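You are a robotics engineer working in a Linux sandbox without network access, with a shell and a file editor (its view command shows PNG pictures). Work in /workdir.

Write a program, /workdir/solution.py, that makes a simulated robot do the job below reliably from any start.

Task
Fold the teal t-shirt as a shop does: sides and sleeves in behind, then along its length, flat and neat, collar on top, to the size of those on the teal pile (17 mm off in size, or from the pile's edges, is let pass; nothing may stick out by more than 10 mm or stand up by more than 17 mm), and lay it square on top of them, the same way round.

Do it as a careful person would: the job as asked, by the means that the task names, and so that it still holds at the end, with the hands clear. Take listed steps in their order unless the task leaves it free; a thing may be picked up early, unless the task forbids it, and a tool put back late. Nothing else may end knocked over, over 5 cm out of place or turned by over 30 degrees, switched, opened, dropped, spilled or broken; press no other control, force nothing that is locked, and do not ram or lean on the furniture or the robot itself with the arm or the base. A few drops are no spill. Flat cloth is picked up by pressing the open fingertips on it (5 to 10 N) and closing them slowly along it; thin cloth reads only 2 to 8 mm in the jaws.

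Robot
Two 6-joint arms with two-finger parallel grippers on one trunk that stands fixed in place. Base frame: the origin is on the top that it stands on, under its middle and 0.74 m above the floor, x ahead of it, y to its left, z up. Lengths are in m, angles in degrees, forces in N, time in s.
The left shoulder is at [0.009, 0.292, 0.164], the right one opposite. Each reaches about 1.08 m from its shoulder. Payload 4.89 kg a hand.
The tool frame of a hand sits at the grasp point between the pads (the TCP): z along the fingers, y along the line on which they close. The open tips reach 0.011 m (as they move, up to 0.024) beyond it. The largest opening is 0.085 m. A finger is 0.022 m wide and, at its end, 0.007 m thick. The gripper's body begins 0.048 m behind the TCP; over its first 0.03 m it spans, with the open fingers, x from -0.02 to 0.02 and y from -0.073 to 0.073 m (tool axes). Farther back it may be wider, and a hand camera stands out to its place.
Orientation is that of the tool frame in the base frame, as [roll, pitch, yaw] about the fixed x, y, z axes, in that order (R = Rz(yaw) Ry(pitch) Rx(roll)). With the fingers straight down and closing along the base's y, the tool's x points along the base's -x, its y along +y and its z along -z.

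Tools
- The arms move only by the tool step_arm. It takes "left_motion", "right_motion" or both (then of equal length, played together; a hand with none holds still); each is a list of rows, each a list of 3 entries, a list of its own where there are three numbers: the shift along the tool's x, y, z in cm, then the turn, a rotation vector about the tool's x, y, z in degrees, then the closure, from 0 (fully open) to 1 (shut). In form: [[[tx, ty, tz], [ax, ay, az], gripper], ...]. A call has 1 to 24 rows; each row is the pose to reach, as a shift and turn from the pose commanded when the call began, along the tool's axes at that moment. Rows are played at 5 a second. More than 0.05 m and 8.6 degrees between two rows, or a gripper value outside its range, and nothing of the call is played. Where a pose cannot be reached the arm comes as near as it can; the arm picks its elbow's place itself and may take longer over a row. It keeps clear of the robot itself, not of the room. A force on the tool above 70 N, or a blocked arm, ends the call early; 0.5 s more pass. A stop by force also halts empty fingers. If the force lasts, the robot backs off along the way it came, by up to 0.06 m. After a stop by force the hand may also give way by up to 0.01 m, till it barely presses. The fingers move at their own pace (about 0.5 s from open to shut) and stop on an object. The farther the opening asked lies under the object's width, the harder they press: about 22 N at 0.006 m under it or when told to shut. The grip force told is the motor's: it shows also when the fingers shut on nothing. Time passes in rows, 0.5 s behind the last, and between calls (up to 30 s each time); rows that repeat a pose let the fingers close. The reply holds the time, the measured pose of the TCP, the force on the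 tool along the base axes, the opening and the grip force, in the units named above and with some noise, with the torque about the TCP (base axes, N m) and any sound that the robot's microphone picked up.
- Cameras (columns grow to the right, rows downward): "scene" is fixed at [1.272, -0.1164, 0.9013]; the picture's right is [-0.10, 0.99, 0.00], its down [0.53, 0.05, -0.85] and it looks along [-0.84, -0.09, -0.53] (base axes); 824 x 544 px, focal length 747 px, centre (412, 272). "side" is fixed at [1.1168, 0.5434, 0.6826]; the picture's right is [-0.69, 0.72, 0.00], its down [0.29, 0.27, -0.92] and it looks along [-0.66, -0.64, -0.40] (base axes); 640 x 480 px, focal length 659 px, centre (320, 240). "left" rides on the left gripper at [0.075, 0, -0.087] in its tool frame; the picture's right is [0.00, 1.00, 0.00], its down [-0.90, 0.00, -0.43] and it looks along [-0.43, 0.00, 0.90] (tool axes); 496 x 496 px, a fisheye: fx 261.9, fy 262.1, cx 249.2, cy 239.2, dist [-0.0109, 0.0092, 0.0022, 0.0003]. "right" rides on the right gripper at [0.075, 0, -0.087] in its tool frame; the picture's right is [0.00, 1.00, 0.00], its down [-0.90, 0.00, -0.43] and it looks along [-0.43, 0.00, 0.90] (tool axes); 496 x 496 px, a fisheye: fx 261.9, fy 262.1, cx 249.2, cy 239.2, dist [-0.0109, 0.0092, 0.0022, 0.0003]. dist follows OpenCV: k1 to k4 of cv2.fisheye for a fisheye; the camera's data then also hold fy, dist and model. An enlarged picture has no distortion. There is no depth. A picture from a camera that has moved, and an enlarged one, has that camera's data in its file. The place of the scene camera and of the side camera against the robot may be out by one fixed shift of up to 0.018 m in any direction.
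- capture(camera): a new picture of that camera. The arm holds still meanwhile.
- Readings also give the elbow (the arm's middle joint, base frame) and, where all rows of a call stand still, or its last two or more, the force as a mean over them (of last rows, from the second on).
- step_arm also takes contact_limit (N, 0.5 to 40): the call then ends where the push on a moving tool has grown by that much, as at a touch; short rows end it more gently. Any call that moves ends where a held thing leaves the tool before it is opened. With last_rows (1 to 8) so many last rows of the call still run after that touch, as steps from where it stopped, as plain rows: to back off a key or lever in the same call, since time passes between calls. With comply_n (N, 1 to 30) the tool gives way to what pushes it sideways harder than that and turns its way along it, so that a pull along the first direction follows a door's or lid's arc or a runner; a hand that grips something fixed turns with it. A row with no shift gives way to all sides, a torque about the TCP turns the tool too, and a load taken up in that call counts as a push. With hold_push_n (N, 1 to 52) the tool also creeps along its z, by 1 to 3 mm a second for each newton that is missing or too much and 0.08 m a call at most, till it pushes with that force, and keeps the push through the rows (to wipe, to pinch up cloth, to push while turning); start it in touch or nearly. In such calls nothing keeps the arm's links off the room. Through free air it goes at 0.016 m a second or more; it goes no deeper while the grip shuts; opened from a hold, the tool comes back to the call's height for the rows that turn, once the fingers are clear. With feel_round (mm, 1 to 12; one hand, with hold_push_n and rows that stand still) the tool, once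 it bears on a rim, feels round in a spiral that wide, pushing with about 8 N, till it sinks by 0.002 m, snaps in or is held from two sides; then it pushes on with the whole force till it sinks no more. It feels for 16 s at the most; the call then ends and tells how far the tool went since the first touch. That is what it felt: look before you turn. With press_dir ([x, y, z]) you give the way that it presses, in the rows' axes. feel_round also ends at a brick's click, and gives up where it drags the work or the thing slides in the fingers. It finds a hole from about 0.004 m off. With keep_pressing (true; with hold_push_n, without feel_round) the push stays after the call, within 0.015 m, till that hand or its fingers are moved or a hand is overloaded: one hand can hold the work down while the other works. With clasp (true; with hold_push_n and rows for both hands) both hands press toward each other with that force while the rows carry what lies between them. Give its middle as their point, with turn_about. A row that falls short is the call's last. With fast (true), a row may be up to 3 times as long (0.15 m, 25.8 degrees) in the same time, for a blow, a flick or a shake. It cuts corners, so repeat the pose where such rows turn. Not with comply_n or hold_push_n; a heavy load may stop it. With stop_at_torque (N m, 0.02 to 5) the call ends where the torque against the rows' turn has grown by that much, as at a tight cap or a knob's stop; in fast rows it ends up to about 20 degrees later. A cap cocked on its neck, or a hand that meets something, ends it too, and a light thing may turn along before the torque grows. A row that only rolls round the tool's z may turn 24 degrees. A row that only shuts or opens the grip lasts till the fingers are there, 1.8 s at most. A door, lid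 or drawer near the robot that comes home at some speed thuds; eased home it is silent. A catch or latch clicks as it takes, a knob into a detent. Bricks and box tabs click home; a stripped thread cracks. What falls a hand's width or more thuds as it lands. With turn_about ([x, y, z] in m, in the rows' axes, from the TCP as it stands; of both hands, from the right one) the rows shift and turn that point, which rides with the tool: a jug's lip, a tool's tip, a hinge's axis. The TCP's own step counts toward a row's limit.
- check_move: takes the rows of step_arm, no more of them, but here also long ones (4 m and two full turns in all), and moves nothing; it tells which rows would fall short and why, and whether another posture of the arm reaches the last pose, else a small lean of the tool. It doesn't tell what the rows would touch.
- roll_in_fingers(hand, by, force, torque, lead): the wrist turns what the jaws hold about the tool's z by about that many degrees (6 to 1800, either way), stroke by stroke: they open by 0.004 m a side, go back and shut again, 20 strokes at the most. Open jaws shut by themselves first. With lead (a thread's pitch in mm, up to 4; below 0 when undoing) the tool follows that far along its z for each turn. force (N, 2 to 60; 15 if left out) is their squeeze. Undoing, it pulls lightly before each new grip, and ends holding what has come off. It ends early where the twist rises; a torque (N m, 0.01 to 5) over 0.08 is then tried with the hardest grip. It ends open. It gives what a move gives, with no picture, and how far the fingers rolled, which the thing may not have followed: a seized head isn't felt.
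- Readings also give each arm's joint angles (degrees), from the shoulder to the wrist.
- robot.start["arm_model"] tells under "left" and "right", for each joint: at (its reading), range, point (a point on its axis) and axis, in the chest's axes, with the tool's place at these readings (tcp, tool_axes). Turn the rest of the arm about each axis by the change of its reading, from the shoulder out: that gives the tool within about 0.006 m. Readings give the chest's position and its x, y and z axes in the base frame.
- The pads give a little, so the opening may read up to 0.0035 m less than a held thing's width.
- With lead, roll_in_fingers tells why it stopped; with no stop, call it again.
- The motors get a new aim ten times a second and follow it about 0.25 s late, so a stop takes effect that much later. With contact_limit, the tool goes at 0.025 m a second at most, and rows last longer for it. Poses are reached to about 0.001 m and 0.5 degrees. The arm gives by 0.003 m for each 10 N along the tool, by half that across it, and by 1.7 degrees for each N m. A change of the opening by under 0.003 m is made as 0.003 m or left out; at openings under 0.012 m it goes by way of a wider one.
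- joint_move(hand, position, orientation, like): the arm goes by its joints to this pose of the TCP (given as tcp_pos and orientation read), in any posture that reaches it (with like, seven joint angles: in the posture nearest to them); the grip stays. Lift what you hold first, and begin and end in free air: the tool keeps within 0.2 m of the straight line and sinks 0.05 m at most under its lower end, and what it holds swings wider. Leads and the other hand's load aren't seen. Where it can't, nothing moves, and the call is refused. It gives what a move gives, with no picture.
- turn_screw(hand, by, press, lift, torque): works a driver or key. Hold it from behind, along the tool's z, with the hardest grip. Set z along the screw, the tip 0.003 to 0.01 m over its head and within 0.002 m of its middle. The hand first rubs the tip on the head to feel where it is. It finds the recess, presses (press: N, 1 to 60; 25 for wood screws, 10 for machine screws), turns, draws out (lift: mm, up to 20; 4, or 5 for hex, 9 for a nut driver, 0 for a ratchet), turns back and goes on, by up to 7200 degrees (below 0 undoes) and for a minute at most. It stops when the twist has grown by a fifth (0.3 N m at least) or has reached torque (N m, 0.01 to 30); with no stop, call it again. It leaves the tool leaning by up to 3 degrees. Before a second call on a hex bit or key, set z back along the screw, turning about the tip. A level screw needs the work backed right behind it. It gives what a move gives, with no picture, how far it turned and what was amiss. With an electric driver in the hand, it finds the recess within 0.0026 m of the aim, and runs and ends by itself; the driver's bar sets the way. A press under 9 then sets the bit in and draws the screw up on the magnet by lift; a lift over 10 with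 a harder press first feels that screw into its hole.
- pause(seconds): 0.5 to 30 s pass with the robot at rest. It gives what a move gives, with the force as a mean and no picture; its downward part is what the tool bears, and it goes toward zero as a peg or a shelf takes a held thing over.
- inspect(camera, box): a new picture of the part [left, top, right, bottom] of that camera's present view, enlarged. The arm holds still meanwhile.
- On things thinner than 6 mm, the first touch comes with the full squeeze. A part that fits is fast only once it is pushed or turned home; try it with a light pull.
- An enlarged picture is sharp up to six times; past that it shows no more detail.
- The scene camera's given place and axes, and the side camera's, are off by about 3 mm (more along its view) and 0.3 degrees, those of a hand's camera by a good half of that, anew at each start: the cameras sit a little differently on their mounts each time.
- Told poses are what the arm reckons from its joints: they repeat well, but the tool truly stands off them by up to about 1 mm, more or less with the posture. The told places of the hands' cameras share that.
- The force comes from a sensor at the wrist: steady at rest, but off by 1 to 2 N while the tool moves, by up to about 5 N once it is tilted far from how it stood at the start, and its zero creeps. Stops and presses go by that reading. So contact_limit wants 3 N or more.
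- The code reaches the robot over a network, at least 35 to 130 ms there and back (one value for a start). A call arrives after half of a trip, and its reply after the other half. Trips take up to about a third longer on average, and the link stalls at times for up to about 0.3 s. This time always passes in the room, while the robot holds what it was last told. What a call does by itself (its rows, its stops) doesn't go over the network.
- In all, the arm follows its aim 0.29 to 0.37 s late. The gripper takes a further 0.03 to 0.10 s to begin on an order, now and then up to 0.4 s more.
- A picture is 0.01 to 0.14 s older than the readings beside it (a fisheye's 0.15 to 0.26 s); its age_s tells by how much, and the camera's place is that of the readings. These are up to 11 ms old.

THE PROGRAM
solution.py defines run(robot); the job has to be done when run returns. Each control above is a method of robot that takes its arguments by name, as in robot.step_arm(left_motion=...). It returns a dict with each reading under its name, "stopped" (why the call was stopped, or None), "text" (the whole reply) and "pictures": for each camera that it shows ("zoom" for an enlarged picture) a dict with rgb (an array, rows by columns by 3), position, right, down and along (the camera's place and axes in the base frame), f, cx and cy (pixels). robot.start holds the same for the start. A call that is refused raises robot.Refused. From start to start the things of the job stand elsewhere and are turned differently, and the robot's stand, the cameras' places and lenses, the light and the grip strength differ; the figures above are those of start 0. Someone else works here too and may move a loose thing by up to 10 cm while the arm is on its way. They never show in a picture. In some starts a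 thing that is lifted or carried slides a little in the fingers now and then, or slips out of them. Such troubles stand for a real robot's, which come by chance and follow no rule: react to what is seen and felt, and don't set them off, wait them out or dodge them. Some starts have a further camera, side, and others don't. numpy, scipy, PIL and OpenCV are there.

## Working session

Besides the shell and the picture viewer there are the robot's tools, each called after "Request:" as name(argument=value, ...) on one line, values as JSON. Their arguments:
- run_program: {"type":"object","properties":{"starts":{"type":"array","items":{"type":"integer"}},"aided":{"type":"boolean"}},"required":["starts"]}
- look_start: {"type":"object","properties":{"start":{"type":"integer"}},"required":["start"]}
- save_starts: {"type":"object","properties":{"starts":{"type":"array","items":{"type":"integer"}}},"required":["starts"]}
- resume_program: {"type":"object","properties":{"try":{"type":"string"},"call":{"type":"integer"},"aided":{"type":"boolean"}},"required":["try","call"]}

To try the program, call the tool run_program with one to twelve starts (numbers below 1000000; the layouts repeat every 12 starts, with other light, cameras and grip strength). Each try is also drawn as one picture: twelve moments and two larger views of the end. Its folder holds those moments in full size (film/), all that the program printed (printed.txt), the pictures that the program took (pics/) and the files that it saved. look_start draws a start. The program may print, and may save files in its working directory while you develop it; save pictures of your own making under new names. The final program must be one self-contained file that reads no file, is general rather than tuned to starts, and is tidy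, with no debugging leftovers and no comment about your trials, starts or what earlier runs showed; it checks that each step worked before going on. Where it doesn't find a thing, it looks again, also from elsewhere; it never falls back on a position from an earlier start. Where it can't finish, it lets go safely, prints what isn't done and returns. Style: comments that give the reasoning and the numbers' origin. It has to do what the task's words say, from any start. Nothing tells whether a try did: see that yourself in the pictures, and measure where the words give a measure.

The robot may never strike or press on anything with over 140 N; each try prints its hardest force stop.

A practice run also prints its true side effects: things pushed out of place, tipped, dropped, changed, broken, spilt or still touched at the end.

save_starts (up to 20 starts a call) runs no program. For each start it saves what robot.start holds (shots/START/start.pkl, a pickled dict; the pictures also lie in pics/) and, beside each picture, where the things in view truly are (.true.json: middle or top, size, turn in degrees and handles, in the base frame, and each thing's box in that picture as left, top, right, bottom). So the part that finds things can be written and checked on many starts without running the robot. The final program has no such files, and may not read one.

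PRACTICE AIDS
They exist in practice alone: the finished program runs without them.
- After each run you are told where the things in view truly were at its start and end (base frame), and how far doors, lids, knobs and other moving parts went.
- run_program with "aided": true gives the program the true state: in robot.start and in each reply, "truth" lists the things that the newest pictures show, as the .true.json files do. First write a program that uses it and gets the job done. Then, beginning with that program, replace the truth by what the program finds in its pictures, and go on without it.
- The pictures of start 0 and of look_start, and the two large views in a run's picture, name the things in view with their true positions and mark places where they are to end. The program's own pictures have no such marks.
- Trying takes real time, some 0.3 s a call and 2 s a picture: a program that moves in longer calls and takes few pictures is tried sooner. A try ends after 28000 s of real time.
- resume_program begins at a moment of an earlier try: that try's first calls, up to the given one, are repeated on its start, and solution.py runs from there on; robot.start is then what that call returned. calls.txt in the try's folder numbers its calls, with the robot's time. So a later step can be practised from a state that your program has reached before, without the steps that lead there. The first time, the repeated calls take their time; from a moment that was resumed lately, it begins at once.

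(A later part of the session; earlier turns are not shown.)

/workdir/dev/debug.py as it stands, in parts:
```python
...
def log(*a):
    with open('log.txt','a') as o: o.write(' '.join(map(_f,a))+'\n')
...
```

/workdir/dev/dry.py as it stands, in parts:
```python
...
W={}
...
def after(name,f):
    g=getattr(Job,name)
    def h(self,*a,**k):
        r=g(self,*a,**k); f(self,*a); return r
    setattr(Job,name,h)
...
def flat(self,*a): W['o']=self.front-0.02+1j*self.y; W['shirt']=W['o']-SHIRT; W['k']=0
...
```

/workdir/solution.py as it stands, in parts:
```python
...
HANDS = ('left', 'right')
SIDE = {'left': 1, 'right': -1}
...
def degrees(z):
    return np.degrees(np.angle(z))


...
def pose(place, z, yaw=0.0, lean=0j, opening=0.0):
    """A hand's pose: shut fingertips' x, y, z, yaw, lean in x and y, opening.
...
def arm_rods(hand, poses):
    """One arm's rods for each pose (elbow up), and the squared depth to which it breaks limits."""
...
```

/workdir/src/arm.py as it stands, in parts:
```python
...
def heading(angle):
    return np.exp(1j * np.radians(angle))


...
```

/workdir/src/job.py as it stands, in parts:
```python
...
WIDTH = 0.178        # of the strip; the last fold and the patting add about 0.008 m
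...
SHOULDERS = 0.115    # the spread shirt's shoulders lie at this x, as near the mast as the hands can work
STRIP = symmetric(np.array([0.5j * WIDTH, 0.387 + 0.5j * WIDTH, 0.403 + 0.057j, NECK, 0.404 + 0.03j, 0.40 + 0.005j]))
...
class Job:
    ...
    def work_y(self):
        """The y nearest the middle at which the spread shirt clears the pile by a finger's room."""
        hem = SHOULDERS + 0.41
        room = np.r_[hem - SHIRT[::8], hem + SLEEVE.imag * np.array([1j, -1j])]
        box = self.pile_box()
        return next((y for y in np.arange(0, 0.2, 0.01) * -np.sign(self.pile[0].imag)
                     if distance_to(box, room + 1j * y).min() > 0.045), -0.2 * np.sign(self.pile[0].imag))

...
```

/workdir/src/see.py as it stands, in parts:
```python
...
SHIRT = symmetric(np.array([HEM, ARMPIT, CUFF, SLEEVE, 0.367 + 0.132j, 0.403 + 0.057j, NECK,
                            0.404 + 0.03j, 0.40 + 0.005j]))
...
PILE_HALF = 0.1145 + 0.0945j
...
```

```bash
cd /workdir && sed -n 240,350p src/job.py
```

```text
        The shoulders hang down from between the hands and would end under the shirt. So the body is
        first drawn straight till they all but touch the top; then the hands go back 0.07 m as they
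        come down. That lays the shoulders out in front of a pleat, which is then drawn out.
        """
        span = self.hang_taut() - 0.02
        self.follow(*[self.pair(0.595, 0.39, span)] * 4)
        self.follow(*[self.pair(x, z, span, lean) for x, z, lean in V['zlay']], step=[0.025, 0.035, 0.025, 0.03])
        self.arms.let_go({hand: 1j * SIDE[hand] for hand in HANDS})
        self.shirt_at = 0.4 + 1j * self.y
        self.draw_out(self.look_at_shirt()[1].points)

    def draw_out(self, line):
        """Pinch both shoulders and draw them towards the robot; the hem follows by about 0.04 m."""
        middle, spots = (line.imag.min() + line.imag.max()) / 2, {}
        for hand in HANDS:
            edge = line[np.abs(line.imag - middle - 0.08 * SIDE[hand]) < 0.004]
            if not len(edge):
                raise Trouble('the shirt did not spread')
            spots[hand] = bite(edge[np.argmin(edge.real)], 1 + 0j, 0.02, -90.0 * SIDE[hand])
        self.arms.pinch(spots)
        goals = {hand: SHOULDERS + 1j * (self.y + 0.08 * SIDE[hand]) - self.arms.place(hand) for hand in HANDS}
        self.arms.move({hand: [self.arms.moved(hand, part * by, up) for part, up in ((0.2, 0.02), (0.85, 0.02), (1, 0.008))]
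                        for hand, by in goals.items()}, step=0.025)
        self.arms.let_go(dict.fromkeys(HANDS, -1), 0.018)
        self.shirt_at = SHOULDERS + 0.18 + 1j * self.y

    def take_sleeves(self, span, keeper, face_up=False):
        """From a hold on two far corners, get each sleeve's tip into its own hand.

        Held by a sleeve and the opposite hem corner, the shirt lies down folded once, with the
        other sleeve flat on the robot's side. If its print is down, the held sleeve is in the
        right hand for the job. `keeper` is a hand known to hold a sleeve, or None. Returns the hand
        that took the flat sleeve.
        """
        arms = self.arms
        for _ in range(5):
            self.lay_outwards(span)
            held = {hand: arms.place(hand) for hand in HANDS}
            arms.let_go({hand: 1j * SIDE[hand] for hand in HANDS if hand != keeper})
            if keeper:
                arms.move({keeper: arms.moved(keeper, lean=-10 - 30j * SIDE[keeper])})
            view, outline = self.look_at_shirt(holder=keeper, height=0.34)

            def expected(left, right, corner):
                turn = way((held['right'] - held['left']) / (right - left))
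                origin = (held['left'] + held['right'] - turn * (left + right)) / 2
                return Corner(outline, corner, origin, turn, 0.13, 0.19)

            def again(hand, inward):
                return bite(outline.outermost(held[hand], -inward, 0.06) or held[hand], inward)
            sleeves = {'left': expected(np.conj(SLEEVE), HEM, SLEEVE),
                       'right': expected(np.conj(HEM), SLEEVE, np.conj(SLEEVE))}
            hems = {hand: expected(SLEEVE, np.conj(SLEEVE), np.conj(own(OTHER[hand], HEM))) for hand in HANDS}
            hand = keeper or max(HANDS, key=lambda h: max(sleeves[h].score, hems[h].score))
            free, sleeve, hem = OTHER[hand], sleeves[hand], hems[hand]
            face_up = face_up or view.shows_print(outline.points)
            log('diagonal', keeper, [c.score for c in (*sleeves.values(), *hems.values())], face_up)  #D
            if hem.score > max(0.7, sleeve.score + 0.1):        # held by both sleeves
                grips = {free: bite(hem.place, hem.inward)}
                arms.pinch(grips if keeper else {**grips, hand: again(hand, -1j * SIDE[hand])})
            elif sleeve.score > 0.65 and not face_up:
                grips = {free: bite(sleeve.place, sleeve.inward)}
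                arms.pinch(grips if keeper else {**grips, hand: again(hand, heading(-110 * SIDE[hand]))})
                return free
            else:
                if keeper:
                    arms.let_go({keeper: 1j * SIDE[keeper]})
                if sleeve.score <= 0.65:
                    raise Trouble('no sleeve came to lie flat')
                arms.move({free: [arms.moved(free, up=0.05), parked(free)]})       # print up: the sleeves must change hands
                arms.pinch({hand: bite(sleeve.place, sleeve.inward)})
                self.take_far_end(hand)
            keeper, span, face_up = hand, self.hang_taut(), False
        raise Trouble('the sleeves could not be told apart')

    def spread(self):
        """Get the shirt flat on its face, collar towards the robot; returns its origin, turn and outline.

        A sleeve first caught in the heap is often twisted in the jaws, and stays so when it is pinched
        again. So each further round keeps the sleeve that was last taken flat and lets the other fall.
        """
        arms, self.y, taken_flat = self.arms, self.work_y(), None
        for _ in range(V.get('rounds', 6)):
            view, outline = self.look_at_shirt()
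            origin, turn, fit = fit_shirt(outline)
            tips, hems, necks = ({hand: Corner(outline, own(hand, corner), origin, turn, 0.06) for hand in HANDS}
                                 for corner in (SLEEVE, HEM, NECK))
            laid, face_up = fit > 0.5 and abs(degrees(-turn)) < 35, view.shows_print(outline.points)
            log('lie', fit, degrees(-turn), laid, face_up, [[c.score for c in d.values()] for d in (tips, hems, necks)], area(outline.points) / area(SHIRT))  #D
            if laid and not face_up and all(corner.score > 0.7 for pair in (tips, hems, necks) for corner in pair.values()):
                origin, collar = (np.mean([corner.place for corner in pair.values()]) for pair in (hems, necks))
                log('length', abs(collar - origin), origin)  #D
                if abs(collar - origin) > 0.405:        # no pleat is left
                    return origin, way(collar - origin), outline
            keepers = [hand for hand in HANDS if tips[hand].score > 0.7 and hems[OTHER[hand]].score > 0.5]
            if laid and keepers:
                keeper = taken_flat if taken_flat in keepers else keepers[0]
                arms.pinch({hand: bite(corner.place, corner.inward)
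                            for hand, corner in ((keeper, tips[keeper]), (OTHER[keeper], hems[OTHER[keeper]]))})
                taken_flat = self.take_sleeves(self.hang_taut(), keeper, face_up)
            else:
                taken_flat = self.take_sleeves(self.take_far_corners(outline), None)
            self.lay_by_sleeves()
        raise Trouble('the shirt did not come to lie flat')

    # ------------------------------------------------------------ folding

    def roll_over(self, goals, clearance, level, slide=0.03):
        """Draw the held edges to their goals low over the shirt, and let go at height `level`.

        Kept low, the flap stays taut and the fold rolls along; from a high arc it falls in pleats.
```

```bash
cd /workdir && cat src/see.py dev/debug.py dev/var.py dev/keys.py dev/dry.py dev/fake.py dev/build.sh dev/x.sh dev/r.sh dev/x0.py
```

```text
# ---------------------------------------------------------------- seeing

CELL = 0.0012        # an enlarged picture of the whole shirt has about this much to a pixel
SPACING = 0.002      # between the points of an outline


def project(picture, places, z):
    """The pixels of places at height z, and whether the picture shows them."""
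    offset = np.dstack([np.real(places), np.imag(places), z + 0 * np.real(places)]) - picture['position']
    x, y, depth = (offset @ np.asarray(picture[axis]) for axis in ('right', 'down', 'along'))
    if picture.get('model') == 'fisheye':
        angle = np.arctan2(np.hypot(x, y), depth)
        bent = angle * np.polyval([*picture['dist'][::-1], 1], angle ** 2)
        scale, shown = bent / np.maximum(np.hypot(x, y), 1e-9), angle < 1.08
    else:
        scale, shown = 1 / np.maximum(depth, 1e-6), depth > 0.01
    u = picture['cx'] + picture['f'] * x * scale
    v = picture['cy'] + picture.get('fy', picture['f']) * y * scale
    rows, columns = picture['rgb'].shape[:2]
    return u, v, shown & (u >= 0) & (u <= columns - 1) & (v >= 0) & (v <= rows - 1)


def area(line):
    """The area inside a closed line, positive where it runs anticlockwise."""
    return np.sum(np.conj(line) * np.roll(line, -1)).imag / 2


def resample(corners):
    """Evenly spaced points along a closed line, anticlockwise."""
    corners = corners if area(corners) > 0 else corners[::-1]
    closed = np.r_[corners, corners[0]]
    run = np.r_[0, np.cumsum(np.abs(np.diff(closed)))]
    return np.interp(np.arange(0, run[-1], SPACING), run, closed)


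def tangents(line):
    return way(np.roll(line, -3) - np.roll(line, 3))


def symmetric(half):
    """The whole outline of a shape from the corners of its left half."""
    return resample(np.r_[half, np.conj(half[::-1])])


def distance_to(polygon, places):
    """How far each place lies outside the polygon (below 0 inside)."""
    contour = xy(polygon).astype(np.float32)
    return -np.array([cv2.pointPolygonTest(contour, (p.real, p.imag), True) for p in np.atleast_1d(places)])


def hull(places):
    return cv2.convexHull(xy(places).astype(np.float32))[:, 0] @ np.array([1, 1j])


class View:
    """Pictures from one place, laid flat on the level z around `centre`, and sorted by colour."""

    def __init__(self, pictures, z, centre, half, cell=CELL):
        self.z, self.cell, self.corner = z, cell, centre + half
        self.eye = np.asarray(pictures[0]['position'])
        self.grid = (self.corner - np.arange(0, 2 * half.real, cell)[:, None]
                     - 1j * np.arange(0, 2 * half.imag, cell))
        self.rgb = np.zeros((*self.grid.shape, 3), np.uint8)
        self.shown = np.zeros(self.grid.shape, bool)
        for picture in pictures:          # the enlarged one comes last and covers the wide one
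            u, v, shown = project(picture, self.grid, z)
            laid = cv2.remap(picture['rgb'], u.astype(np.float32), v.astype(np.float32), cv2.INTER_LINEAR)
            self.rgb[shown] = laid[shown]
            self.shown |= shown
        # Log ratios to green do not depend on brightness; the grey top takes out the colour cast.
        level = cv2.GaussianBlur(self.rgb.astype(np.float32), (0, 0), 0.8) + 2
        red, blue = np.log(level[..., 0] / level[..., 1]), np.log(level[..., 2] / level[..., 1])
        top = (level[..., 1] > 60) & (red > -0.15) & (blue > -0.45) & (self.grid.real < 0.5)
        if top.sum() > 100:
            top &= red - blue <= np.percentile((red - blue)[top], 60)
            red, blue = red - np.median(red[top]), blue - np.median(blue[top])
        # Measured so (red, blue): teal (-0.6, 0.05), the arms' blue caps (-0.3, 0.13), the
        # print's cheese (0.1, -0.7) and crust (0.27, -0.6), floor tiles (0.4, -0.5).
        lit = level[..., 1] > 14
        self.teal = lit & (red + np.minimum(blue, 0) < -0.27) & (red < 0) & (blue < 0.03 - 0.17 * red)
        self.cheese = lit & (blue < -0.25) & (red < -0.3 * blue) & (red >= 0)
        self.crust = lit & (blue < -0.28) & (red < -0.6 * blue) & (red >= -0.3 * blue)
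        self.warm = lit & (blue < -0.25)
        self.floor = lit & (red > 0.2) & (red >= -0.6 * blue)
        near_cheese = cv2.distanceTransform((~self.cheese).astype(np.uint8), cv2.DIST_L2, 3) * cell
        self.crust &= near_cheese < 0.03

    def cells(self, places):
        """Column and row of places."""
        return np.round(xy((self.corner - places) / self.cell)[..., ::-1]).astype(np.int32)

    def inside(self, polygon):
        return cv2.fillPoly(np.zeros(self.grid.shape, np.uint8), [self.cells(polygon)], 1) > 0

    def covered_by(self, polygon, height):
        """What an upright block on that polygon hides on this view's level."""
        eye = complex(*self.eye[:2])
        return hull(np.concatenate([eye + (polygon - eye) * (self.eye[2] - self.z) / (self.eye[2] - z)
                                    for z in (0, height)]))

    def outlines(self, mask, least):
        """The outer lines of the patches of more than `least` square metres, largest first."""
        mask = cv2.morphologyEx(mask.astype(np.uint8), cv2.MORPH_CLOSE, np.ones((3, 3)))
        mask = cv2.morphologyEx(mask, cv2.MORPH_OPEN, np.ones((3, 3)))
        found = []
        for contour in cv2.findContours(mask, cv2.RETR_EXTERNAL, cv2.CHAIN_APPROX_NONE)[0]:
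            if cv2.contourArea(contour) * self.cell ** 2 > least:
                line = self.grid[contour[:, 0, 1], contour[:, 0, 0]]
                found.append(resample((np.roll(line, 1) + 2 * line + np.roll(line, -1)) / 4))
        return sorted(found, key=area, reverse=True)

    def cloth(self):
        return self.teal | self.cheese | self.crust

    def shows_print(self, outline):
        """Whether more of the print than a fingertip's worth shows inside an outline."""
        inside = cv2.erode(self.inside(outline).astype(np.uint8), np.ones((7, 7))) > 0
        return np.sum(self.warm & inside) * self.cell ** 2 > 1e-4


class Outline:
    """The line round a piece of cloth, to which patterns are fitted."""

    TURN = 0.012     # in matching, an edge that is a radian askew counts as this far off

    def __init__(self, points):
        self.points, self.along = points, tangents(points)
        self.tree = cKDTree(np.c_[xy(points), xy(self.TURN * self.along)])

    def corners(self):
        """(place, direction into the cloth, angle) of each corner, judged over 0.024 m each way."""
        ahead, behind = (np.roll(self.points, k) - self.points for k in (-12, 12))
        angle = degrees(behind / ahead) % 360
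        sharpest = np.min([np.roll(angle, k) for k in range(-8, 9)], axis=0)
        return [(self.points[i], way(ahead[i]) * heading(angle[i] / 2), angle[i])
                for i in np.flatnonzero((angle < 145) & (angle <= sharpest))]

    def fit(self, points, along, origin, turn, gates=(0.03, 0.02, 0.012, 0.008, 0.008)):
        """Shift and turn a pattern (origin + turn * points) onto the line, by nearest points.

        Returns origin, turn and how far each of the pattern's points is left from the line.
        """
        for gate in (*gates, None):
            placed = origin + turn * points
            off, nearest = self.tree.query(np.c_[xy(placed), xy(self.TURN * turn * along)])
            if gate is None:
                return origin, turn, off
            normal, middle = 1j * self.along[nearest], placed.mean()
            weight = 1 / (1 + (off / gate) ** 4)
            system = np.c_[xy(normal), (10j * (placed - middle) / normal).real]
            target = ((self.points[nearest] - placed) / normal).real
            x, y, spin = np.linalg.solve((system.T * weight) @ system + np.eye(3), (system.T * weight) @ target)
            origin = middle + (origin - middle) * np.exp(10j * spin) + complex(x, y)
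            turn = turn * np.exp(10j * spin)

    def outermost(self, place, outward, within):
        """The point near `place` that reaches farthest along `outward`, or None."""
        near = self.points[np.abs(self.points - place) < within]
        return near[np.argmax((near / outward).real)] if len(near) else None


def agreement(off):
    """1 for a pattern that lies on the line, falling to 0 as it is left more than 0.008 m off."""
    return np.mean(1 / (1 + (off / 0.008) ** 4))


# The flat shirt, measured from above. The real part runs from the hem's middle to the collar.
HEM, ARMPIT, CUFF, SLEEVE, NECK = 0.158j, 0.252 + 0.158j, 0.236 + 0.192j, 0.30 + 0.24j, 0.415 + 0.05j
SHIRT = symmetric(np.array([HEM, ARMPIT, CUFF, SLEEVE, 0.367 + 0.132j, 0.403 + 0.057j, NECK,
                            0.404 + 0.03j, 0.40 + 0.005j]))
SHIRT_ALONG = tangents(SHIRT)


class Corner:
    """A corner of the pattern as found on an outline, near where (origin, turn) expects it.

    The cloth shears by several degrees without a wrinkle, so each corner is fitted by itself.
    `score` tells how much of the edge within `reach` of it has the pattern's shape.
    """

    def __init__(self, outline, corner, origin, turn, within, reach=0.11):
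        middle = int(reach / SPACING)
        index = (np.argmin(np.abs(SHIRT - corner)) + np.arange(-middle, middle + 1)) % len(SHIRT)
        points, along = SHIRT[index], SHIRT_ALONG[index]
        inward = way(way(points[middle + 15] - corner) + way(points[middle - 15] - corner))
        self.score, self.place, self.inward = 0.0, None, turn * inward
        for place, bisector, _ in outline.corners():
            if abs(place - origin - turn * corner) > within:
                continue
            for guess in (turn, bisector / inward):
                at, turned, off = outline.fit(points, along, place - guess * corner, guess, (0.02, 0.015, 0.01, 0.008))
                tip = outline.outermost(at + turned * corner, -turned * inward, 0.025)
                score = agreement(off)
                if tip is not None and abs(degrees(turned / turn)) < 35 and score > self.score:
                    self.score, self.place, self.inward = score, tip, turned * inward


def fit_shirt(outline):
    """Origin, turn and agreement of the whole pattern where it suits the outline best."""
    centre, fits = outline.points.mean(), []
    for turn in heading(np.arange(0, 360, 20)):
        origin, turn, off = outline.fit(SHIRT[::4], SHIRT_ALONG[::4], centre - turn * SHIRT.mean(), turn,
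                                        (0.06, 0.04, 0.03, 0.02, 0.015, 0.015))
        fits.append((origin, turn, agreement(off / 2)))
    return max(fits, key=lambda fit: fit[2])


# A shirt of the pile seen from above, about its middle; the real part points to its collar.
PILE_HALF = 0.1145 + 0.0945j
PILE_BOX = np.array([PILE_HALF, -np.conj(PILE_HALF), -PILE_HALF, np.conj(PILE_HALF)])
PIZZA = symmetric(np.array([-0.108 + 0.002j, -0.021 + 0.043j, -0.018 + 0.048j, -0.012 + 0.05j,
                            -0.005 + 0.048j, -0.002 + 0.042j]))
PIZZA_ALONG = tangents(PIZZA)


def find_piles(view, likeness=0.8):
    """(middle, direction of the collar) of each whole print with a folded shirt's worth of teal round it."""
    found, cloth = [], view.cloth()
    for line in view.outlines(view.cheese | view.crust, 0.003):
        patch = view.inside(line)
        if area(line) > 0.01 or min(np.sum(patch & view.crust), np.sum(patch & view.cheese)) < 10:
            continue
        turn = way(view.grid[patch & view.crust].mean() - view.grid[patch & view.cheese].mean())
        middle, turn, off = Outline(line).fit(PIZZA, PIZZA_ALONG, line.mean() - turn * PIZZA.mean(), turn)
        round_it = view.inside(middle + turn * PILE_BOX * 0.85) & view.shown & ~patch
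        if agreement(off * 1.5) > likeness and cloth[round_it].mean() > 0.85:
            found.append((middle, turn))
    return found


def front_edge(view, y):
    """The x at which the top ends ahead of the robot around y, or None where no floor shows."""
    strip = view.shown & (np.abs(view.grid.imag - y) < 0.15)
    share = (view.floor & strip).sum(1) / np.maximum(strip.sum(1), 20)
    x = view.grid[:, 0].real
    beyond = x[(share > 0.5) & (x > 0.4)]
    return beyond.min() if len(beyond) * view.cell > 0.02 else None


import time, traceback
V={}; _N=[0,time.time()]
def _f(x):
    if isinstance(x,(complex,np.complexfloating)): return '%.3f%+.3fj'%(x.real,x.imag)
    if isinstance(x,(float,np.floating)): return '%.3f'%x if abs(x)<10 else '%.1f'%x
    if isinstance(x,(list,tuple,np.ndarray)): return '('+' '.join(map(_f,x))+')'
    return str(x)
def log(*a):
    with open('log.txt','a') as o: o.write(' '.join(map(_f,a))+'\n')
def log_step(s,aims,missed):
    R=s.reply; _N.append(0); del _N[3:]
    log('  step',len(next(iter(aims.values()))),'t',R['clock'],'real',round(time.time()-_N[1]),R['stopped'] or '','err',missed,*[(h[0],R[h+'_tcp_pos'],np.round(s.force(h),1).tolist().__repr__(),'%.4f'%s.width(h)) for h in aims],'top',[t['top_z'] for t in R.get('truth') or [] if t['name']=='teal t-shirt'])
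    if missed>0.01 or R['stopped']: log('TEXT',[l[:200] for l in R['text'].split('\n') if 'short' in l])
def truth(job,name='teal t-shirt'):
    return [t for t in (getattr(job.arms,'seen',None) or []) if t['name']==name]
def log_view(job,view,line):
    im=np.ascontiguousarray(view.rgb[:,:,::-1]); _N[0]+=1
    cv2.polylines(im,[view.cells(line)],True,(0,255,255),1)
    for t in truth(job):
        log('TRUTH view',_N[0],'t',job.arms.reply['clock'],t['own_corners'],t['neck'],'top',t['top_z'],'open',t['lies_open'],'rect',[abs(complex(*t['corners'][k][:2])-complex(*t['corners'][k+1][:2])) for k in(0,1)])
        for k,p in enumerate(t['own_corners']+[t['neck']]): cv2.putText(im,str(k),tuple(map(int,view.cells(np.array([complex(*p[:2])]))[0]+[-5,5])),0,0.5,(0,0,255),2)
    if not truth(job): log('view',_N[0],'t',job.arms.reply['clock'])
    cv2.imwrite('v%02d.jpg'%_N[0],im,[cv2.IMWRITE_JPEG_QUALITY,92])
def log_pile(job):
    log('pile',job.pile[0],degrees(job.pile[1]),[(t['centre'],t['yaw']+90) for t in truth(job,'folded teal t-shirt')])
def log_edges(name,outline,o,r):
    L=(outline.points-o)/r; out=[]
    for s in np.arange(0.02,L.real.max()-0.03,0.04):
        k=np.abs(L.real-s)<0.004
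        if k.any(): out.append('%d/%d'%(L.imag[k].min()*1e3,L.imag[k].max()*1e3))
    ends=['%d/%d'%(L.real[k].min()*1e3,L.real[k].max()*1e3) for t in(-0.08,-0.05,0,0.05,0.08) for k in[np.abs(L.imag-t)<0.004] if k.any()]
    log('EDGES',name,o,degrees(r),'sides',*out,'ends',*ends)
def shots(job,c,r=0.17):
    for cam,pic in _CAMS.items():
        u,v,_=project(pic,np.array([complex(c[0],c[1])]),c[2]); u,v=u.item(),v.item(); k=r*pic['f']/norm(np.array(c)-pic['position']); H,W=pic['rgb'].shape[:2]
        box=[int(max(0,u-k)),int(max(0,v-k*0.8)),int(min(W-1,u+k)),int(min(H-1,v+k*0.8))]
        if box[2]-box[0]>40 and box[3]-box[1]>40:
            p=job.arms.picture(cam,box); _N[0]+=1; cv2.imwrite('s%02d.jpg'%_N[0],p['rgb'][:,:,::-1])
    for t in truth(job): log('TRUTH shot',_N[0],'top',t['top_z'])
_CAMS={}
def debug_start(robot):
    for c in('scene','side'):
        if c in robot.start.get('pictures',{}): _CAMS[c]=robot.start['pictures'][c]
    V.update(variants(robot)); log('V',V)
_run=run
def run(robot):
    try: _run(robot)
    except Exception: log(traceback.format_exc())
def log_placed(job,view):
    T=sorted(truth(job,'folded teal t-shirt'),key=lambda t:-t['centre'][2]); m,r=(complex(*T[0]['centre'][:2]),heading(T[0]['yaw']+90)) if T else job.pile
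    log_edges('placed',Outline(view.outlines(view.cloth(),0.01)[0]),m-r*PILE_HALF.real,r)
    for t in truth(job): log('FINAL top',t['top_z'],'corners',[(complex(*c[:2])-m)/r for c in t['corners']],'own',[(complex(*c[:2])-m)/r for c in t['own_corners']],'pile moved',(m-job.pile[0])/r)
def final(j):
    view=j.look(j.pile[0],0.16+0.16j,PILE_TOP+0.012,height=0.3)
    log_view(j,view,view.outlines(view.cloth(),0.01)[0]); log_placed(j,view)
    shots(j,(*xy(j.pile[0]),0.05))
def variants(robot):
    try: n=start_no(robot)
    except Exception: n=0
    return dict(n=n,tries=4,rounds=4,until=260,scoop=1,widest=0.21,limit=0.03,
      zlay=[(0.57,0.325,-10),(0.335,0.165,-25),(0.365,0.125,-25),(0.405,0.011,-25)],
      flip=[(-0.05,0.145,0),(0.085,0.16,15),(0.19,0.07,30),(0.205,0.035,30),(0.205,0.035,30)])
KEYS={(0.56, 0.08, 0.34, 0.58, -0.46, 0.35): 0, (0.47, 0.08, 0.35, 0.56, -0.37, 0.29): 1, (0.46, 0.1, 0.36, 0.54, -0.32, 0.32): 2, (0.38, -0.06, 0.33, 0.38, -0.48, 0.37): 3, (0.53, 0.59, 0.3, 0.39, 0.04, 0.35): 4, (0.47, -0.09, 0.27, 0.42, -0.53, 0.27): 5, (0.52, 0.22, 0.35, 0.52, -0.2, 0.33): 6, (0.4, 0.55, 0.3, 0.47, 0.05, 0.3): 7, (0.55, 0.13, 0.32, 0.47, -0.38, 0.33): 8, (0.56, 0.26, 0.3, 0.51, -0.24, 0.26): 9, (0.55, 0.28, 0.35, 0.52, -0.21, 0.27): 10, (0.6, 0.16, 0.28, 0.53, -0.32, 0.28): 11, (0.64, 0.1, 0.27, 0.58, -0.43, 0.36): 12, (0.54, 0.14, 0.32, 0.68, -0.44, 0.28): 13, (0.56, 0.07, 0.31, 0.52, -0.39, 0.35): 14, (0.56, -0.05, 0.32, 0.4, -0.51, 0.3): 15, (0.42, 0.5, 0.28, 0.47, 0.0, 0.26): 16, (0.47, -0.09, 0.32, 0.37, -0.48, 0.28): 17, (0.5, 0.25, 0.35, 0.6, -0.3, 0.33): 18, (0.42, 0.44, 0.36, 0.47, 0.01, 0.27): 19, (0.54, 0.16, 0.27, 0.64, -0.46, 0.32): 20, (0.49, 0.26, 0.3, 0.53, -0.19, 0.32): 21, (0.53, 0.17, 0.36, 0.52, -0.21, 0.37): 22, (0.55, 0.11, 0.29, 0.54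, -0.33, 0.35): 23, (0.54, 0.15, 0.26, 0.65, -0.48, 0.27): 24, (0.55, 0.12, 0.26, 0.52, -0.33, 0.28): 25, (0.55, 0.09, 0.31, 0.61, -0.49, 0.32): 26, (0.38, -0.05, 0.34, 0.42, -0.53, 0.27): 27, (0.48, 0.53, 0.34, 0.39, 0.03, 0.34): 28, (0.39, -0.01, 0.37, 0.41, -0.6, 0.33): 29, (0.52, 0.21, 0.34, 0.61, -0.24, 0.34): 30, (0.44, 0.59, 0.33, 0.38, 0.07, 0.28): 31, (0.6, 0.13, 0.26, 0.52, -0.37, 0.28): 32, (0.53, 0.19, 0.36, 0.54, -0.16, 0.36): 33, (0.65, 0.29, 0.3, 0.63, -0.35, 0.28): 34, (0.64, 0.09, 0.29, 0.61, -0.35, 0.34): 35, (0.62, 0.19, 0.3, 0.61, -0.37, 0.37): 36, (0.55, 0.13, 0.3, 0.53, -0.42, 0.36): 37, (0.55, 0.09, 0.35, 0.49, -0.28, 0.29): 38, (0.39, -0.03, 0.34, 0.45, -0.57, 0.33): 39}
def start_no(robot):
    p=np.array(robot.start['left_tcp_pos']+robot.start['right_tcp_pos']); k=min(KEYS,key=lambda k:np.abs(p-k).max())
    return KEYS[k] if np.abs(p-k).max()<0.008 else -1
"""dry run of solution.py on a kinematic robot with drawn pictures (only to catch slips in the code)"""
import sys,os,time
os.makedirs('/workdir/tmp/dry',exist_ok=True); os.chdir('/workdir/tmp/dry')
exec(open('/workdir/solution.py').read()); exec(open('/workdir/dev/fake.py').read())
P=[(0.38,-0.281,90),(0.381,-0.301,95),(0.304,-0.369,90),(0.363,-0.465,88),(0.252,0.621,-94),(0.315,-0.534,83),(0.277,-0.248,119),(0.264,0.654,-84),(0.377,-0.329,82),(0.214,0.226,-74),(0.284,-0.27,107),(0.38,-0.338,80)]
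W={}
class Drawn(Fake):
    def step_arm(s,**k):
        R=Fake.step_arm(s,**k); span=R['left_tcp_pos'][1]-R['right_tcp_pos'][1]
        R['right_contact_force']=[0,max(0,span-0.465)*270,7. if R['right_tcp_pos'][2]<0.029+(W.get('zz',0)) else 0]
        R['left_contact_force']=[0,0,7. if R['left_tcp_pos'][2]<0.029+W.get('zz',0) else 0]
        for h in HANDS:
            if k.get(h+'_motion'): s.state[h+'_gripper_width']=R[h+'_gripper_width']=max(0.003,WIDEST*(1-k[h+'_motion'][-1][2]))
        return R
    def capture(s,camera):
        h=camera if camera in HANDS else 'left'
        R=Rot.from_euler('xyz',s.state[h+'_orientation'],degrees=True)
        p=dict(position=np.array(s.state[h+'_tcp_pos'])+R.apply([0.075,0,-0.087]),right=np.array([0,1.,0]),down=np.array([1.,0,0]),along=np.array([0,0,-1.]),f=330.,cx=400,cy=400)
        p['rgb']=im=np.full((800,800,3),170,np.uint8)
        def draw(poly,z,col):
            u,v,_=project(p,poly,z); cv2.fillPoly(im,[np.round(np.c_[u.ravel(),v.ravel()]*16).astype(np.int32)],col,shift=4)
        m,r=W['pile']; z=W['top']-0.003
        draw(m+r*PILE_BOX,z,(66,120,126)); draw(m+r*PIZZA,z,(200,150,80)); draw(m+r*PIZZA[PIZZA.real<-0.022],z,(220,200,90))
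        if W['shirt'] is not None: draw(W['shirt'],0.003,(66,120,126))
        return dict(pictures={camera:p})
def after(name,f):
    g=getattr(Job,name)
    def h(self,*a,**k):
        r=g(self,*a,**k); f(self,*a); return r
    setattr(Job,name,h)
_look=Job.look_at_shirt
def look2(self,*a,**k):
    if k.get('half')==0.17+0.2j:
        hp=self.arms.place(k['holder']); W['shirt']=hp+way(self.shirt_at-hp)*np.array([0.1+0.05j,0.3+0.06j,0.4,0.3-0.06j,0.1-0.05j])
    return _look(self,*a,**k)
Job.look_at_shirt=look2
def diag(self,span):
    l,r=(self.arms.place(h) for h in HANDS); t=way((r-l)/(HEM-np.conj(SLEEVE))); S=(l+r-t*(HEM+np.conj(SLEEVE)))/2+t*SHIRT; W['shirt']=S[S.real<l.real]
after('lay_outwards',diag)
def flat(self,*a): W['o']=self.front-0.02+1j*self.y; W['shirt']=W['o']-SHIRT; W['k']=0
after('draw_out',flat)
_lbs=Job.lay_by_sleeves
def lbs(self):
    W['shirt']=self.front+1j*self.work_y()-(np.minimum(SHIRT.real,np.maximum(0.16,SHIRT.real-0.13))+1j*SHIRT.imag); _lbs(self)
Job.lay_by_sleeves=lbs
after('get_bearings',lambda s:setattr(s,'front',0.51 if n in(5,6) else 0.56))
def roll(self,*a):
    W['k']+=1; S=SHIRT
    if W['k']==1: W['shirt']=W['o']-(S.real+1j*np.maximum(S.imag,-WIDTH/2))
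    if W['k']==2: W['shirt']=W['o']-STRIP
    if W['k']==3: W['shirt']=W['o']-0.15-PACKET
after('roll_over',roll)
def slid(self,start,shifts,angle,height,force):
    if height>0.03: W['pile']=(W['pile'][0]+shifts[-1]/1.05,W['pile'][1]*heading(angle))
    else: W['shirt']=start+shifts[-1]+(W['shirt']-start)*heading(angle)
    W["zz"]=0.025 if height<0.03 or W["zz"] else 0
after('slide',slid)
def carried(self,*a): W['shirt']=None
after('carry',carried)
_push=Job.push_pile_to
def push(self,g):
    W['top']=0.063; lp=Job.look_at_pile
    def lp2(s): W['pile']=s.pile; lp(s)
    Job.look_at_pile=lp2; _push(self,g); Job.look_at_pile=lp
Job.push_pile_to=push
for n in map(int,sys.argv[1:]):
    x,y,a=P[n]; W.update(pile=(complex(x,y),heading(a+90)),top=0.042,zz=0,shirt=0.3-0.02j*np.sign(y)*3+np.array([0.1,0.07j,-0.08+0.05j,-0.08-0.05j,-0.07j]))
    open('log.txt','w').close(); t=time.process_time(); R=Drawn(n); run(R)
    print('==',n,'sim',round(R.state['clock']),'cpu',round(time.process_time()-t,1)); os.system("grep -v '^  step' log.txt | grep -v '^view' | cut -c1-220"+(" | grep -A30 -E 'STRAIN|TROUBLE|Trace' | grep -vE '^(EDGES|lie|taut|pinched|pile|diagonal|strip)'" if len(sys.argv)>2 else ''))
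"""kinematic stand-in for the robot: checks that the code runs and that rows are legal"""
import pickle,sys,numpy as np,os
from scipy.spatial.transform import Rotation as Rot
class Fake:
    class Refused(Exception): pass
    def __init__(s,n):
        s.start=pickle.load(open(f'/workdir/shots/{n}/start.pkl','rb')); s.state={k:v for k,v in s.start.items() if k!='pictures'}; s.state['stopped']=None; s.state['text']=''
    def step_arm(s,**k):
        n=0
        for h in('left','right'):
            rows=k.get(h+'_motion')
            if not rows: continue
            n=len(rows); assert 1<=n<=24
            a=np.array([[0,0,0]]+[r[0] for r in rows]); assert np.linalg.norm(np.diff(a,axis=0),axis=1).max()<=5.0001
            R=Rot.from_euler('xyz',s.state[h+'_orientation'],degrees=True)
            s.state[h+'_tcp_pos']=(np.array(s.state[h+'_tcp_pos'])+R.apply(np.array(rows[-1][0])/100)).tolist()
            s.state[h+'_orientation']=(R*Rot.from_rotvec(rows[-1][1],degrees=True)).as_euler('xyz',degrees=True).tolist()
            s.state[h+'_contact_force']=[0,0,7.]
        s.state['clock']+=0.2*n+0.6
        return dict(s.state)
    def capture(s,camera): return dict(pictures={camera:s.start['pictures'].get(camera)})
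    def inspect(s,camera,box): return s.capture(camera)
cd /workdir; cat src/arm.py src/see.py src/job.py dev/keys.py dev/debug.py dev/var.py $1 > solution.py
cd /workdir; cat dev/x0.py dev/g.py > dev/x1.py; sh dev/build.sh dev/x1.py; python3 -c "import solution"
cd /workdir; python3 dev/vs.py $1 ${2:-330} '[sv][0-9]*.jpg' all 1900; grep -v '  step' runs/$1_start*/log.txt | grep -v 'TRUTH' | cut -c1-300 | tail -20
def setup(robot,pile,front=0.56,cams=('scene','side'),shut=False):
    V.update(variants(robot)); V['scoop']=1
    j=Job(robot); j.pile=j.home=pile; j.front=front
    if shut:
        for h in HANDS: j.arms.pose[h][6]=0
    for c in cams:
        try: _CAMS[c]=j.arms.picture(c)
        except robot.Refused: pass
    return j
def run(robot):
    try: go(robot)
    except Exception: log(traceback.format_exc())
```

```bash
cd /workdir && sed -n 346,385p src/job.py
```

```text
    def roll_over(self, goals, clearance, level, slide=0.03):
        """Draw the held edges to their goals low over the shirt, and let go at height `level`.

        Kept low, the flap stays taut and the fold rolls along; from a high arc it falls in pleats.
        """
        arms = self.arms
        shift = {hand: goal - arms.place(hand) for hand, goal in goals.items()}
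        arms.move({hand: [arms.moved(hand, part * by, up) for part, up in (
            (min(0.2, clearance / abs(by)), clearance), (0.75, clearance + 0.7 * level), (1, level))]
            for hand, by in shift.items()}, step=0.028)
        arms.let_go({hand: way(by) for hand, by in shift.items()}, slide)

    def fold_sides(self, origin, turn, outline):
        """Fold each side in with its sleeve; returns the origin and turn of the strip.

        After each fold the frame is fitted to the folds made so far, so that the second comes
        parallel to the first and the strip's width away from it.
        """
        done = np.abs(STRIP.imag) < 0.07
        for hand, farther in zip(HANDS, V.get('farther', (0.004, 0.02))):
            outward = turn * own(hand, 1j)
            tip, hem = (Corner(outline, own(hand, corner), origin, turn, 0.06) for corner in (SLEEVE, HEM))
            log('side', tip.score, hem.score)  #D
            if tip.score < 0.55 or hem.score < 0.55:
                raise Trouble('a side of the shirt does not lie flat')
            spots = {hand: bite(tip.place, -outward, 0.018),        # the hem's grip: a finger's half width up
                     OTHER[hand]: bite(hem.place + 0.013 * turn, -outward, 0.018)}
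            self.arms.pinch(spots, hover=0.06)
            # To the mirror image in the fold line, and a little farther: the cloth held came from
            # farther out, and the second flap drags the narrower shirt along.
            self.roll_over({h: spot[0] - outward * (2 * ((spot[0] - origin) / outward).real - WIDTH + farther)
                            for h, spot in spots.items()}, 0.03, 0.008)
            self.shirt_at = origin + 0.21 * turn
            _, outline = self.look_at_shirt()
            log_edges('side', outline, origin, turn)  #D
            done |= own(hand, STRIP).imag > 0
            origin, turn, off = outline.fit(STRIP[done], tangents(STRIP)[done], origin, turn, (0.04, 0.03, 0.02, 0.012, 0.012))
            log_edges('refit', outline, origin, turn)  #D
        local = (outline.points - origin) / turn
```

```bash
cd /workdir && python3 - <<'EOF'
s=open('dev/dry.py').read()
a=s.index('def flat(self,*a)'); b=s.index('for n in map(int')
new='''def flat(self,*a): W['o']=SHOULDERS+0.41+1j*self.y; W['shirt']=W['o']-SHIRT; W['k']=0
after('draw_out',flat)
_lbs=Job.lay_by_sleeves
def lbs(self):
    W['shirt']=self.front+1j*self.work_y()-(np.minimum(SHIRT.real,np.maximum(0.16,SHIRT.real-0.13))+1j*SHIRT.imag); _lbs(self)
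Job.lay_by_sleeves=lbs
after('get_bearings',lambda s:setattr(s,'front',0.51 if n in(5,6) else 0.56))
def roll(self,*a):
    W['k']+=1; S=SHIRT
    if W['k']==1: W['shirt']=W['o']-(S.real+1j*np.maximum(S.imag,-WIDTH/2))
    if W['k']==2: W['shirt']=W['o']-STRIP
after('roll_over',roll)
_slide=Job.slide
def slide(self,hands,spot,opening,height,force,motions):
    W['zz']=height-0.004 if height>0.03 else 0
    _slide(self,hands,spot,opening,height,force,motions); W['zz']=0
    end,angle=motions[-1]
    if height>0.03: W['pile']=(W['pile'][0]+end-spot,W['pile'][1]*heading(angle/1.05))
    else: W['shirt']=end+(W['shirt']-spot)*heading(angle)
    log('slid',spot,end,angle)
Job.slide=slide
def hem(self,*a):
    m,r=W['pile']; S=STRIP[STRIP.real>0.18]; W['shirt']=m-r*(PILE_HALF.real+0.24-0.415+S)
after('lay_hem_on_pile',hem)
def folded(self,*a): W['shirt']=None; W['top']=0.066
after('fold_collar_over',folded)
'''
s=s[:a]+new+s[b:]
open('dev/dry.py','w').write(s)
f=open('dev/fake.py').read().replace("<=5.0001","<=(15.001 if k.get('fast') else 5.0001)"); open('dev/fake.py','w').write(f)
EOF
sh dev/build.sh && python3 dev/dry.py 0
```

```text
V {'n': 0, 'tries': 4, 'rounds': 4, 'until': 260, 'scoop': 1, 'widest': 0.21, 'limit': 0.03, 'zlay': [(0.57, 0.325, -10), (0.335, 0.165, -25), (0.365, 0.125, -25), (0.405, 0.011, -25)], 'flip': [(-0.05, 0.145, 0), (0.085
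bearings (0.379-0.281j -1.000+0.000j) 0.560 0.295+0.063j 0.090
lie 0.079 96.8 False False ((0.000 0.000) (0.000 0.000) (0.000 0.000)) 0.124
pinched ((right 0.003 7.000))
pinched ((left 0.003 7.000))
span 0.435 0.000
span 0.455 0.000
span 0.475 2.608
taut 0.475 2.608
diagonal None (0.999 0.493 0.769 0.514) False
pinched ((left 0.003 7.000) (right 0.003 7.000))
span 0.454 0.000
span 0.474 2.304
taut 0.474 2.304
pinched ((left 0.003 7.000) (right 0.003 7.000))
lie 1.000 0.006 True False ((1.000 1.000) (1.000 1.000) (1.000 1.000)) 0.997
length 0.413 0.524+0.090j
side 1.000 1.000
pinched ((left 0.003 7.000) (right 0.003 7.000))
EDGES side 0.524+0.090j 179.9 sides -88/157 -88/157 -88/157 -88/157 -88/157 -87/158 -87/213 -87/238 -87/178 -87/110 ends 0/391 0/412 0/398 0/413 0/392
EDGES refit 0.525+0.089j 179.9 sides -89/156 -89/156 -89/156 -88/157 -88/157 -88/157 -88/210 -88/237 -88/179 -88/111 ends 0/393 0/413 0/398 0/414 0/392
side 1.000 1.000
pinched ((left 0.003 7.000) (right 0.003 7.000))
EDGES side 0.525+0.089j 179.9 sides -90/88 -90/88 -90/88 -90/88 -90/88 -90/88 -90/88 -90/88 -90/88 -90/88 ends 0/393 0/413 0/400 0/413 0/392
EDGES refit 0.525+0.090j -180.0 sides -89/89 -89/89 -89/89 -89/89 -89/89 -89/89 -89/89 -89/89 -89/89 -89/89 ends 0/392 0/413 0/400 0/413 0/392
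strip 1.000 0.002 0.414 0.179
pile 0.380-0.281j 179.9 ()
slid 0.140+0.090j 0.385+0.435j -90.0
EDGES strip 0.385+0.050j 90.0 sides -89/89 -89/89 -89/89 -89/89 -89/89 -89/89 -89/89 -89/89 -89/89 -89/89 ends 0/392 0/413 0/399 0/413 0/392
fit 1.000 1.000 0.002
pile 0.380-0.281j 179.9 ()
TROUBLE the fingers found nothing to press on
pile 0.380-0.281j 179.9 ()
lie 0.305 -79.4 False False ((0.000 0.000) (0.000 1.000) (0.754 0.752)) 0.536
pinched ((right 0.003 0.000))
pinched ((left 0.003 0.000))
span 0.441 0.000
span 0.461 0.000
span 0.481 4.379
taut 0.481 4.379
diagonal None (0.999 0.493 0.769 0.514) False
pinched ((left 0.003 0.000) (right 0.003 0.000))
span 0.454 0.000
span 0.474 2.304
taut 0.474 2.304
pinched ((left 0.003 0.000) (right 0.003 0.000))
lie 1.000 0.006 True False ((1.000 1.000) (1.000 1.000) (1.000 1.000)) 0.997
length 0.413 0.524+0.090j
side 1.000 1.000
pinched ((left 0.003 0.000) (right 0.003 0.000))
EDGES side 0.524+0.090j 179.9 sides -88/157 -88/157 -88/157 -88/157 -88/157 -87/158 -87/213 -87/238 -87/178 -87/110 ends 0/391 0/412 0/398 0/413 0/392
EDGES refit 0.525+0.089j 179.9 sides -89/156 -89/156 -89/156 -88/157 -88/157 -88/157 -88/210 -88/237 -88/179 -88/111 ends 0/393 0/413 0/398 0/414 0/392
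side 1.000 1.000
pinched ((left 0.003 0.000) (right 0.003 0.000))
EDGES side 0.525+0.089j 179.9 sides -90/88 -90/88 -90/88 -90/88 -90/88 -90/88 -90/88 -90/88 -90/88 -90/88 ends 0/393 0/413 0/400 0/413 0/392
EDGES refit 0.525+0.090j -180.0 sides -89/89 -89/89 -89/89 -89/89 -89/89 -89/89 -89/89 -89/89 -89/89 -89/89 ends 0/392 0/413 0/400 0/413 0/392
strip 1.000 0.002 0.414 0.179
pile 0.380-0.281j 179.8 ()
slid 0.140+0.090j 0.385+0.435j -90.0
EDGES strip 0.385+0.050j 90.0 sides -89/89 -89/89 -89/89 -89/89 -89/89 -89/89 -89/89 -89/89 -89/89 -89/89 ends 0/392 0/413 0/399 0/413 0/392
fit 1.000 1.000 0.002
pile 0.380-0.281j 180.0 ()
TROUBLE the fingers found nothing to press on
END the fingers found nothing to press on 317.0
The shirt is not folded and laid on the pile: the fingers found nothing to press on.
== 0 sim 317 cpu 4.3
```

```bash
cd /workdir && sed -i "s/W\['zz'\]=height-0.004 if/W['zz']=height-0.023 if/" dev/dry.py && python3 dev/dry.py 0 | tail -22 && python3 dev/dry.py 1 2 3 4 5 6 7 8 9 10 11
```

```text
pile 0.380-0.281j 179.9 ()
slid 0.380-0.281j 0.385-0.114j 94.6
pile 0.386-0.114j -89.9 ()
EDGES strip 0.385+0.050j 90.0 sides -89/89 -89/89 -89/89 -89/89 -89/89 -89/89 -89/89 -89/89 -89/89 -89/89 ends 0/392 0/413 0/399 0/413 0/392
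fit 1.000 1.000 0.002
pinched ((left 0.003 7.000) (right 0.003 7.000))
pile 0.386-0.114j -89.9 ()
EDGES foot 0.385-0.175j 90.0 sides -89/89 -89/89 -89/89 -89/89 -89/89 ends 191/392 191/413 191/399 191/413 191/392
beyond 0.238 1.000 -0.239-0.000j -0.083
pinched ((left 0.003 7.000) (right 0.003 0.000))
EDGES placed 0.385+0.000j -89.9 sides -95/96 -95/96 -95/96 -94/95 -94/95 ends -2/230 -2/230 -1/230 -1/229 -1/229
packet 0.000+0.000j 0.003 over (0.002 0.002) larger (0.004 0.003)
pile 0.386-0.114j -89.9 ()
slid 0.386-0.114j 0.380-0.281j -94.7
EDGES placed 0.494-0.281j 179.9 sides -94/95 -94/95 -94/95 -95/94 -95/94 ends -1/229 -1/229 -1/230 -2/230 -2/230
packet 0.000+0.000j 0.003 over (0.002 0.002) larger (0.004 0.003)
pile 0.379-0.281j 179.9 ()
EDGES placed 0.494-0.281j 179.9 sides -96/95 -96/95 -96/95 -95/94 -95/94 ends -1/229 -1/229 -1/229 -2/229 -2/229
packet 0.000+0.000j 0.003 over (0.002 0.002) larger (0.003 0.003)
pile 0.379-0.281j 179.8 ()
END None 216.0
== 0 sim 216 cpu 3.9
STRAIN 0.002 ((0.317 -0.074 0.005 0.002 6.000 0.000 0.000) (0.453 -0.074 0.005 180.0 -6.000 -0.000 0.000))
beyond 0.239 1.000 -0.239+0.000j 0.183
packet 0.000+0.000j 0.136 over (0.002 0.002) larger (0.004 0.003)
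slid 0.385+0.114j 0.252+0.621j -98.4
packet 0.000+0.000j 0.136 over (0.003 0.002) larger (0.005 0.004)
packet 0.000+0.000j 0.136 over (0.002 0.002) larger (0.004 0.004)
END None 215.8
STRAIN 0.002 ((0.317 -0.074 0.005 0.002 6.000 0.000 0.000) (0.453 -0.074 0.005 180.0 -6.000 -0.000 0.000))
beyond 0.239 1.000 -0.239-0.000j 0.129
packet 0.000+0.000j 0.082 over (0.002 0.002) larger (0.004 0.003)
slid 0.385+0.114j 0.264+0.654j -88.2
packet 0.000+0.000j 0.082 over (0.002 0.002) larger (0.004 0.004)
packet 0.000+0.000j 0.082 over (0.003 0.002) larger (0.005 0.004)
END None 218.6
TROUBLE the arms have no room to slide it
span 0.435 0.000
span 0.455 0.000
span 0.475 2.608
span 0.454 0.000
span 0.474 2.310
length 0.413 0.524-0.160j
side 1.000 1.000
side 1.000 1.000
TROUBLE the arms have no room to slide it
span 0.435 0.000
span 0.455 0.000
span 0.475 2.608
span 0.454 0.000
span 0.474 2.310
length 0.413 0.524-0.160j
side 1.000 1.000
side 1.000 1.000
TROUBLE the arms have no room to slide it
END the arms have no room to slide it 354.8
== 1 sim 215 cpu 2.8
== 2 sim 216 cpu 2.5
== 3 sim 213 cpu 2.5
== 4 sim 216 cpu 2.9
== 5 sim 216 cpu 3.6
== 6 sim 222 cpu 2.9
== 7 sim 219 cpu 2.5
== 8 sim 217 cpu 2.7
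The shirt is not folded and laid on the pile: the arms have no room to slide it.
== 9 sim 355 cpu 6.6
== 10 sim 222 cpu 3.9
== 11 sim 216 cpu 2.9
```

```bash
cd /workdir && python3 dev/dry.py 9 | grep -B6 -m1 TROUBLE; cat > tmp/t.py <<'EOF'
exec(open('/workdir/solution.py').read())
for y in (-0.2,-0.16,-0.13,-0.1,0,0.1,0.16):
  origin=0.525+1j*y; turn=-1; side=1
  pivot, angle = origin + 0.12 * turn, degrees(-1j * side / turn)
  arc = [(pivot + 0.265 * turn * heading(a), a) for a in np.linspace(0, angle, 7)[1:]]
  end = pivot.real - 0.02 - 1j * side * max(0.435, abs(arc[-1][0].imag) + 0.03)
  motions=arc+[(end,angle)]; spot=origin+0.385*turn; height=0.008; opening=0.04; turned=angle
  for hand in HANDS:
    best=[]
    for tilt,yaw in product((0,-12,12,-24,24),(-20,-45,0,-70,20,45,-110)):
        y0=yaw
        yaw, dip = SIDE[hand] * yaw - turned / 2, 0.011 * abs(np.sin(np.radians(tilt)))
        track = np.array([pose(place, height + dip, yaw + a, tilt * heading(yaw + a), opening) for place, a in ((spot, 0), *motions)])
        e=np.sqrt(arm_rods(hand, np.r_[track, track + pose(0j, 0.07)])[1]); best.append((round(e.max(),3),tilt,y0,int(e.argmax())))
    print(y,hand,sorted(best)[:3])
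EOF
python3 tmp/t.py
```

```text
side 1.000 1.000
pinched ((left 0.003 7.000) (right 0.003 7.000))
EDGES side 0.525-0.161j 179.9 sides -90/88 -90/88 -90/88 -90/88 -90/88 -90/88 -90/88 -90/88 -90/88 -90/88 ends 0/393 0/413 0/400 0/413 0/392
EDGES refit 0.525-0.160j -180.0 sides -89/89 -89/89 -89/89 -89/89 -89/89 -89/89 -89/89 -89/89 -89/89 -89/89 ends 0/392 0/413 0/400 0/413 0/392
strip 1.000 0.002 0.414 0.179
pile 0.214+0.226j 15.9 ()
TROUBLE the arms have no room to slide it
-0.2 left [(np.float64(0.0), -24, 45, 0), (np.float64(0.0), 24, -110, 0), (np.float64(0.012), -24, 20, 15)]
-0.2 right [(np.float64(0.058), -24, -45, 10), (np.float64(0.092), -24, -70, 11), (np.float64(0.107), -24, -20, 9)]
-0.16 left [(np.float64(0.0), -24, 20, 0), (np.float64(0.0), -24, 45, 0), (np.float64(0.0), -12, 45, 0)]
-0.16 right [(np.float64(0.023), -24, -45, 10), (np.float64(0.051), -24, -70, 11), (np.float64(0.057), -24, -20, 9)]
-0.13 left [(np.float64(0.0), -24, 0, 0), (np.float64(0.0), -24, 20, 0), (np.float64(0.0), -24, 45, 0)]
-0.13 right [(np.float64(0.0), -24, -45, 0), (np.float64(0.021), -24, -70, 11), (np.float64(0.025), -24, -20, 9)]
-0.1 left [(np.float64(0.0), -24, 0, 0), (np.float64(0.0), -24, 20, 0), (np.float64(0.0), -24, 45, 0)]
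-0.1 right [(np.float64(0.0), -24, -70, 0), (np.float64(0.0), -24, -45, 0), (np.float64(0.0), -24, -20, 0)]
0 left [(np.float64(0.0), -24, 0, 0), (np.float64(0.0), -24, 20, 0), (np.float64(0.0), -24, 45, 0)]
0 right [(np.float64(0.0), -24, -70, 0), (np.float64(0.0), -24, -45, 0), (np.float64(0.0), -24, -20, 0)]
0.1 left [(np.float64(0.0), -24, 0, 0), (np.float64(0.0), -24, 20, 0), (np.float64(0.0), -24, 45, 0)]
0.1 right [(np.float64(0.0), -24, -70, 0), (np.float64(0.0), -24, -45, 0), (np.float64(0.0), -24, -20, 0)]
0.16 left [(np.float64(0.0), -24, 0, 0), (np.float64(0.0), -24, 20, 0), (np.float64(0.0), -24, 45, 0)]
0.16 right [(np.float64(0.0), -24, -70, 0), (np.float64(0.0), -24, -45, 0), (np.float64(0.0), -24, -20, 0)]Exception ignored on flushing sys.stdout:
BrokenPipeError: [Errno 32] Broken pipe
```

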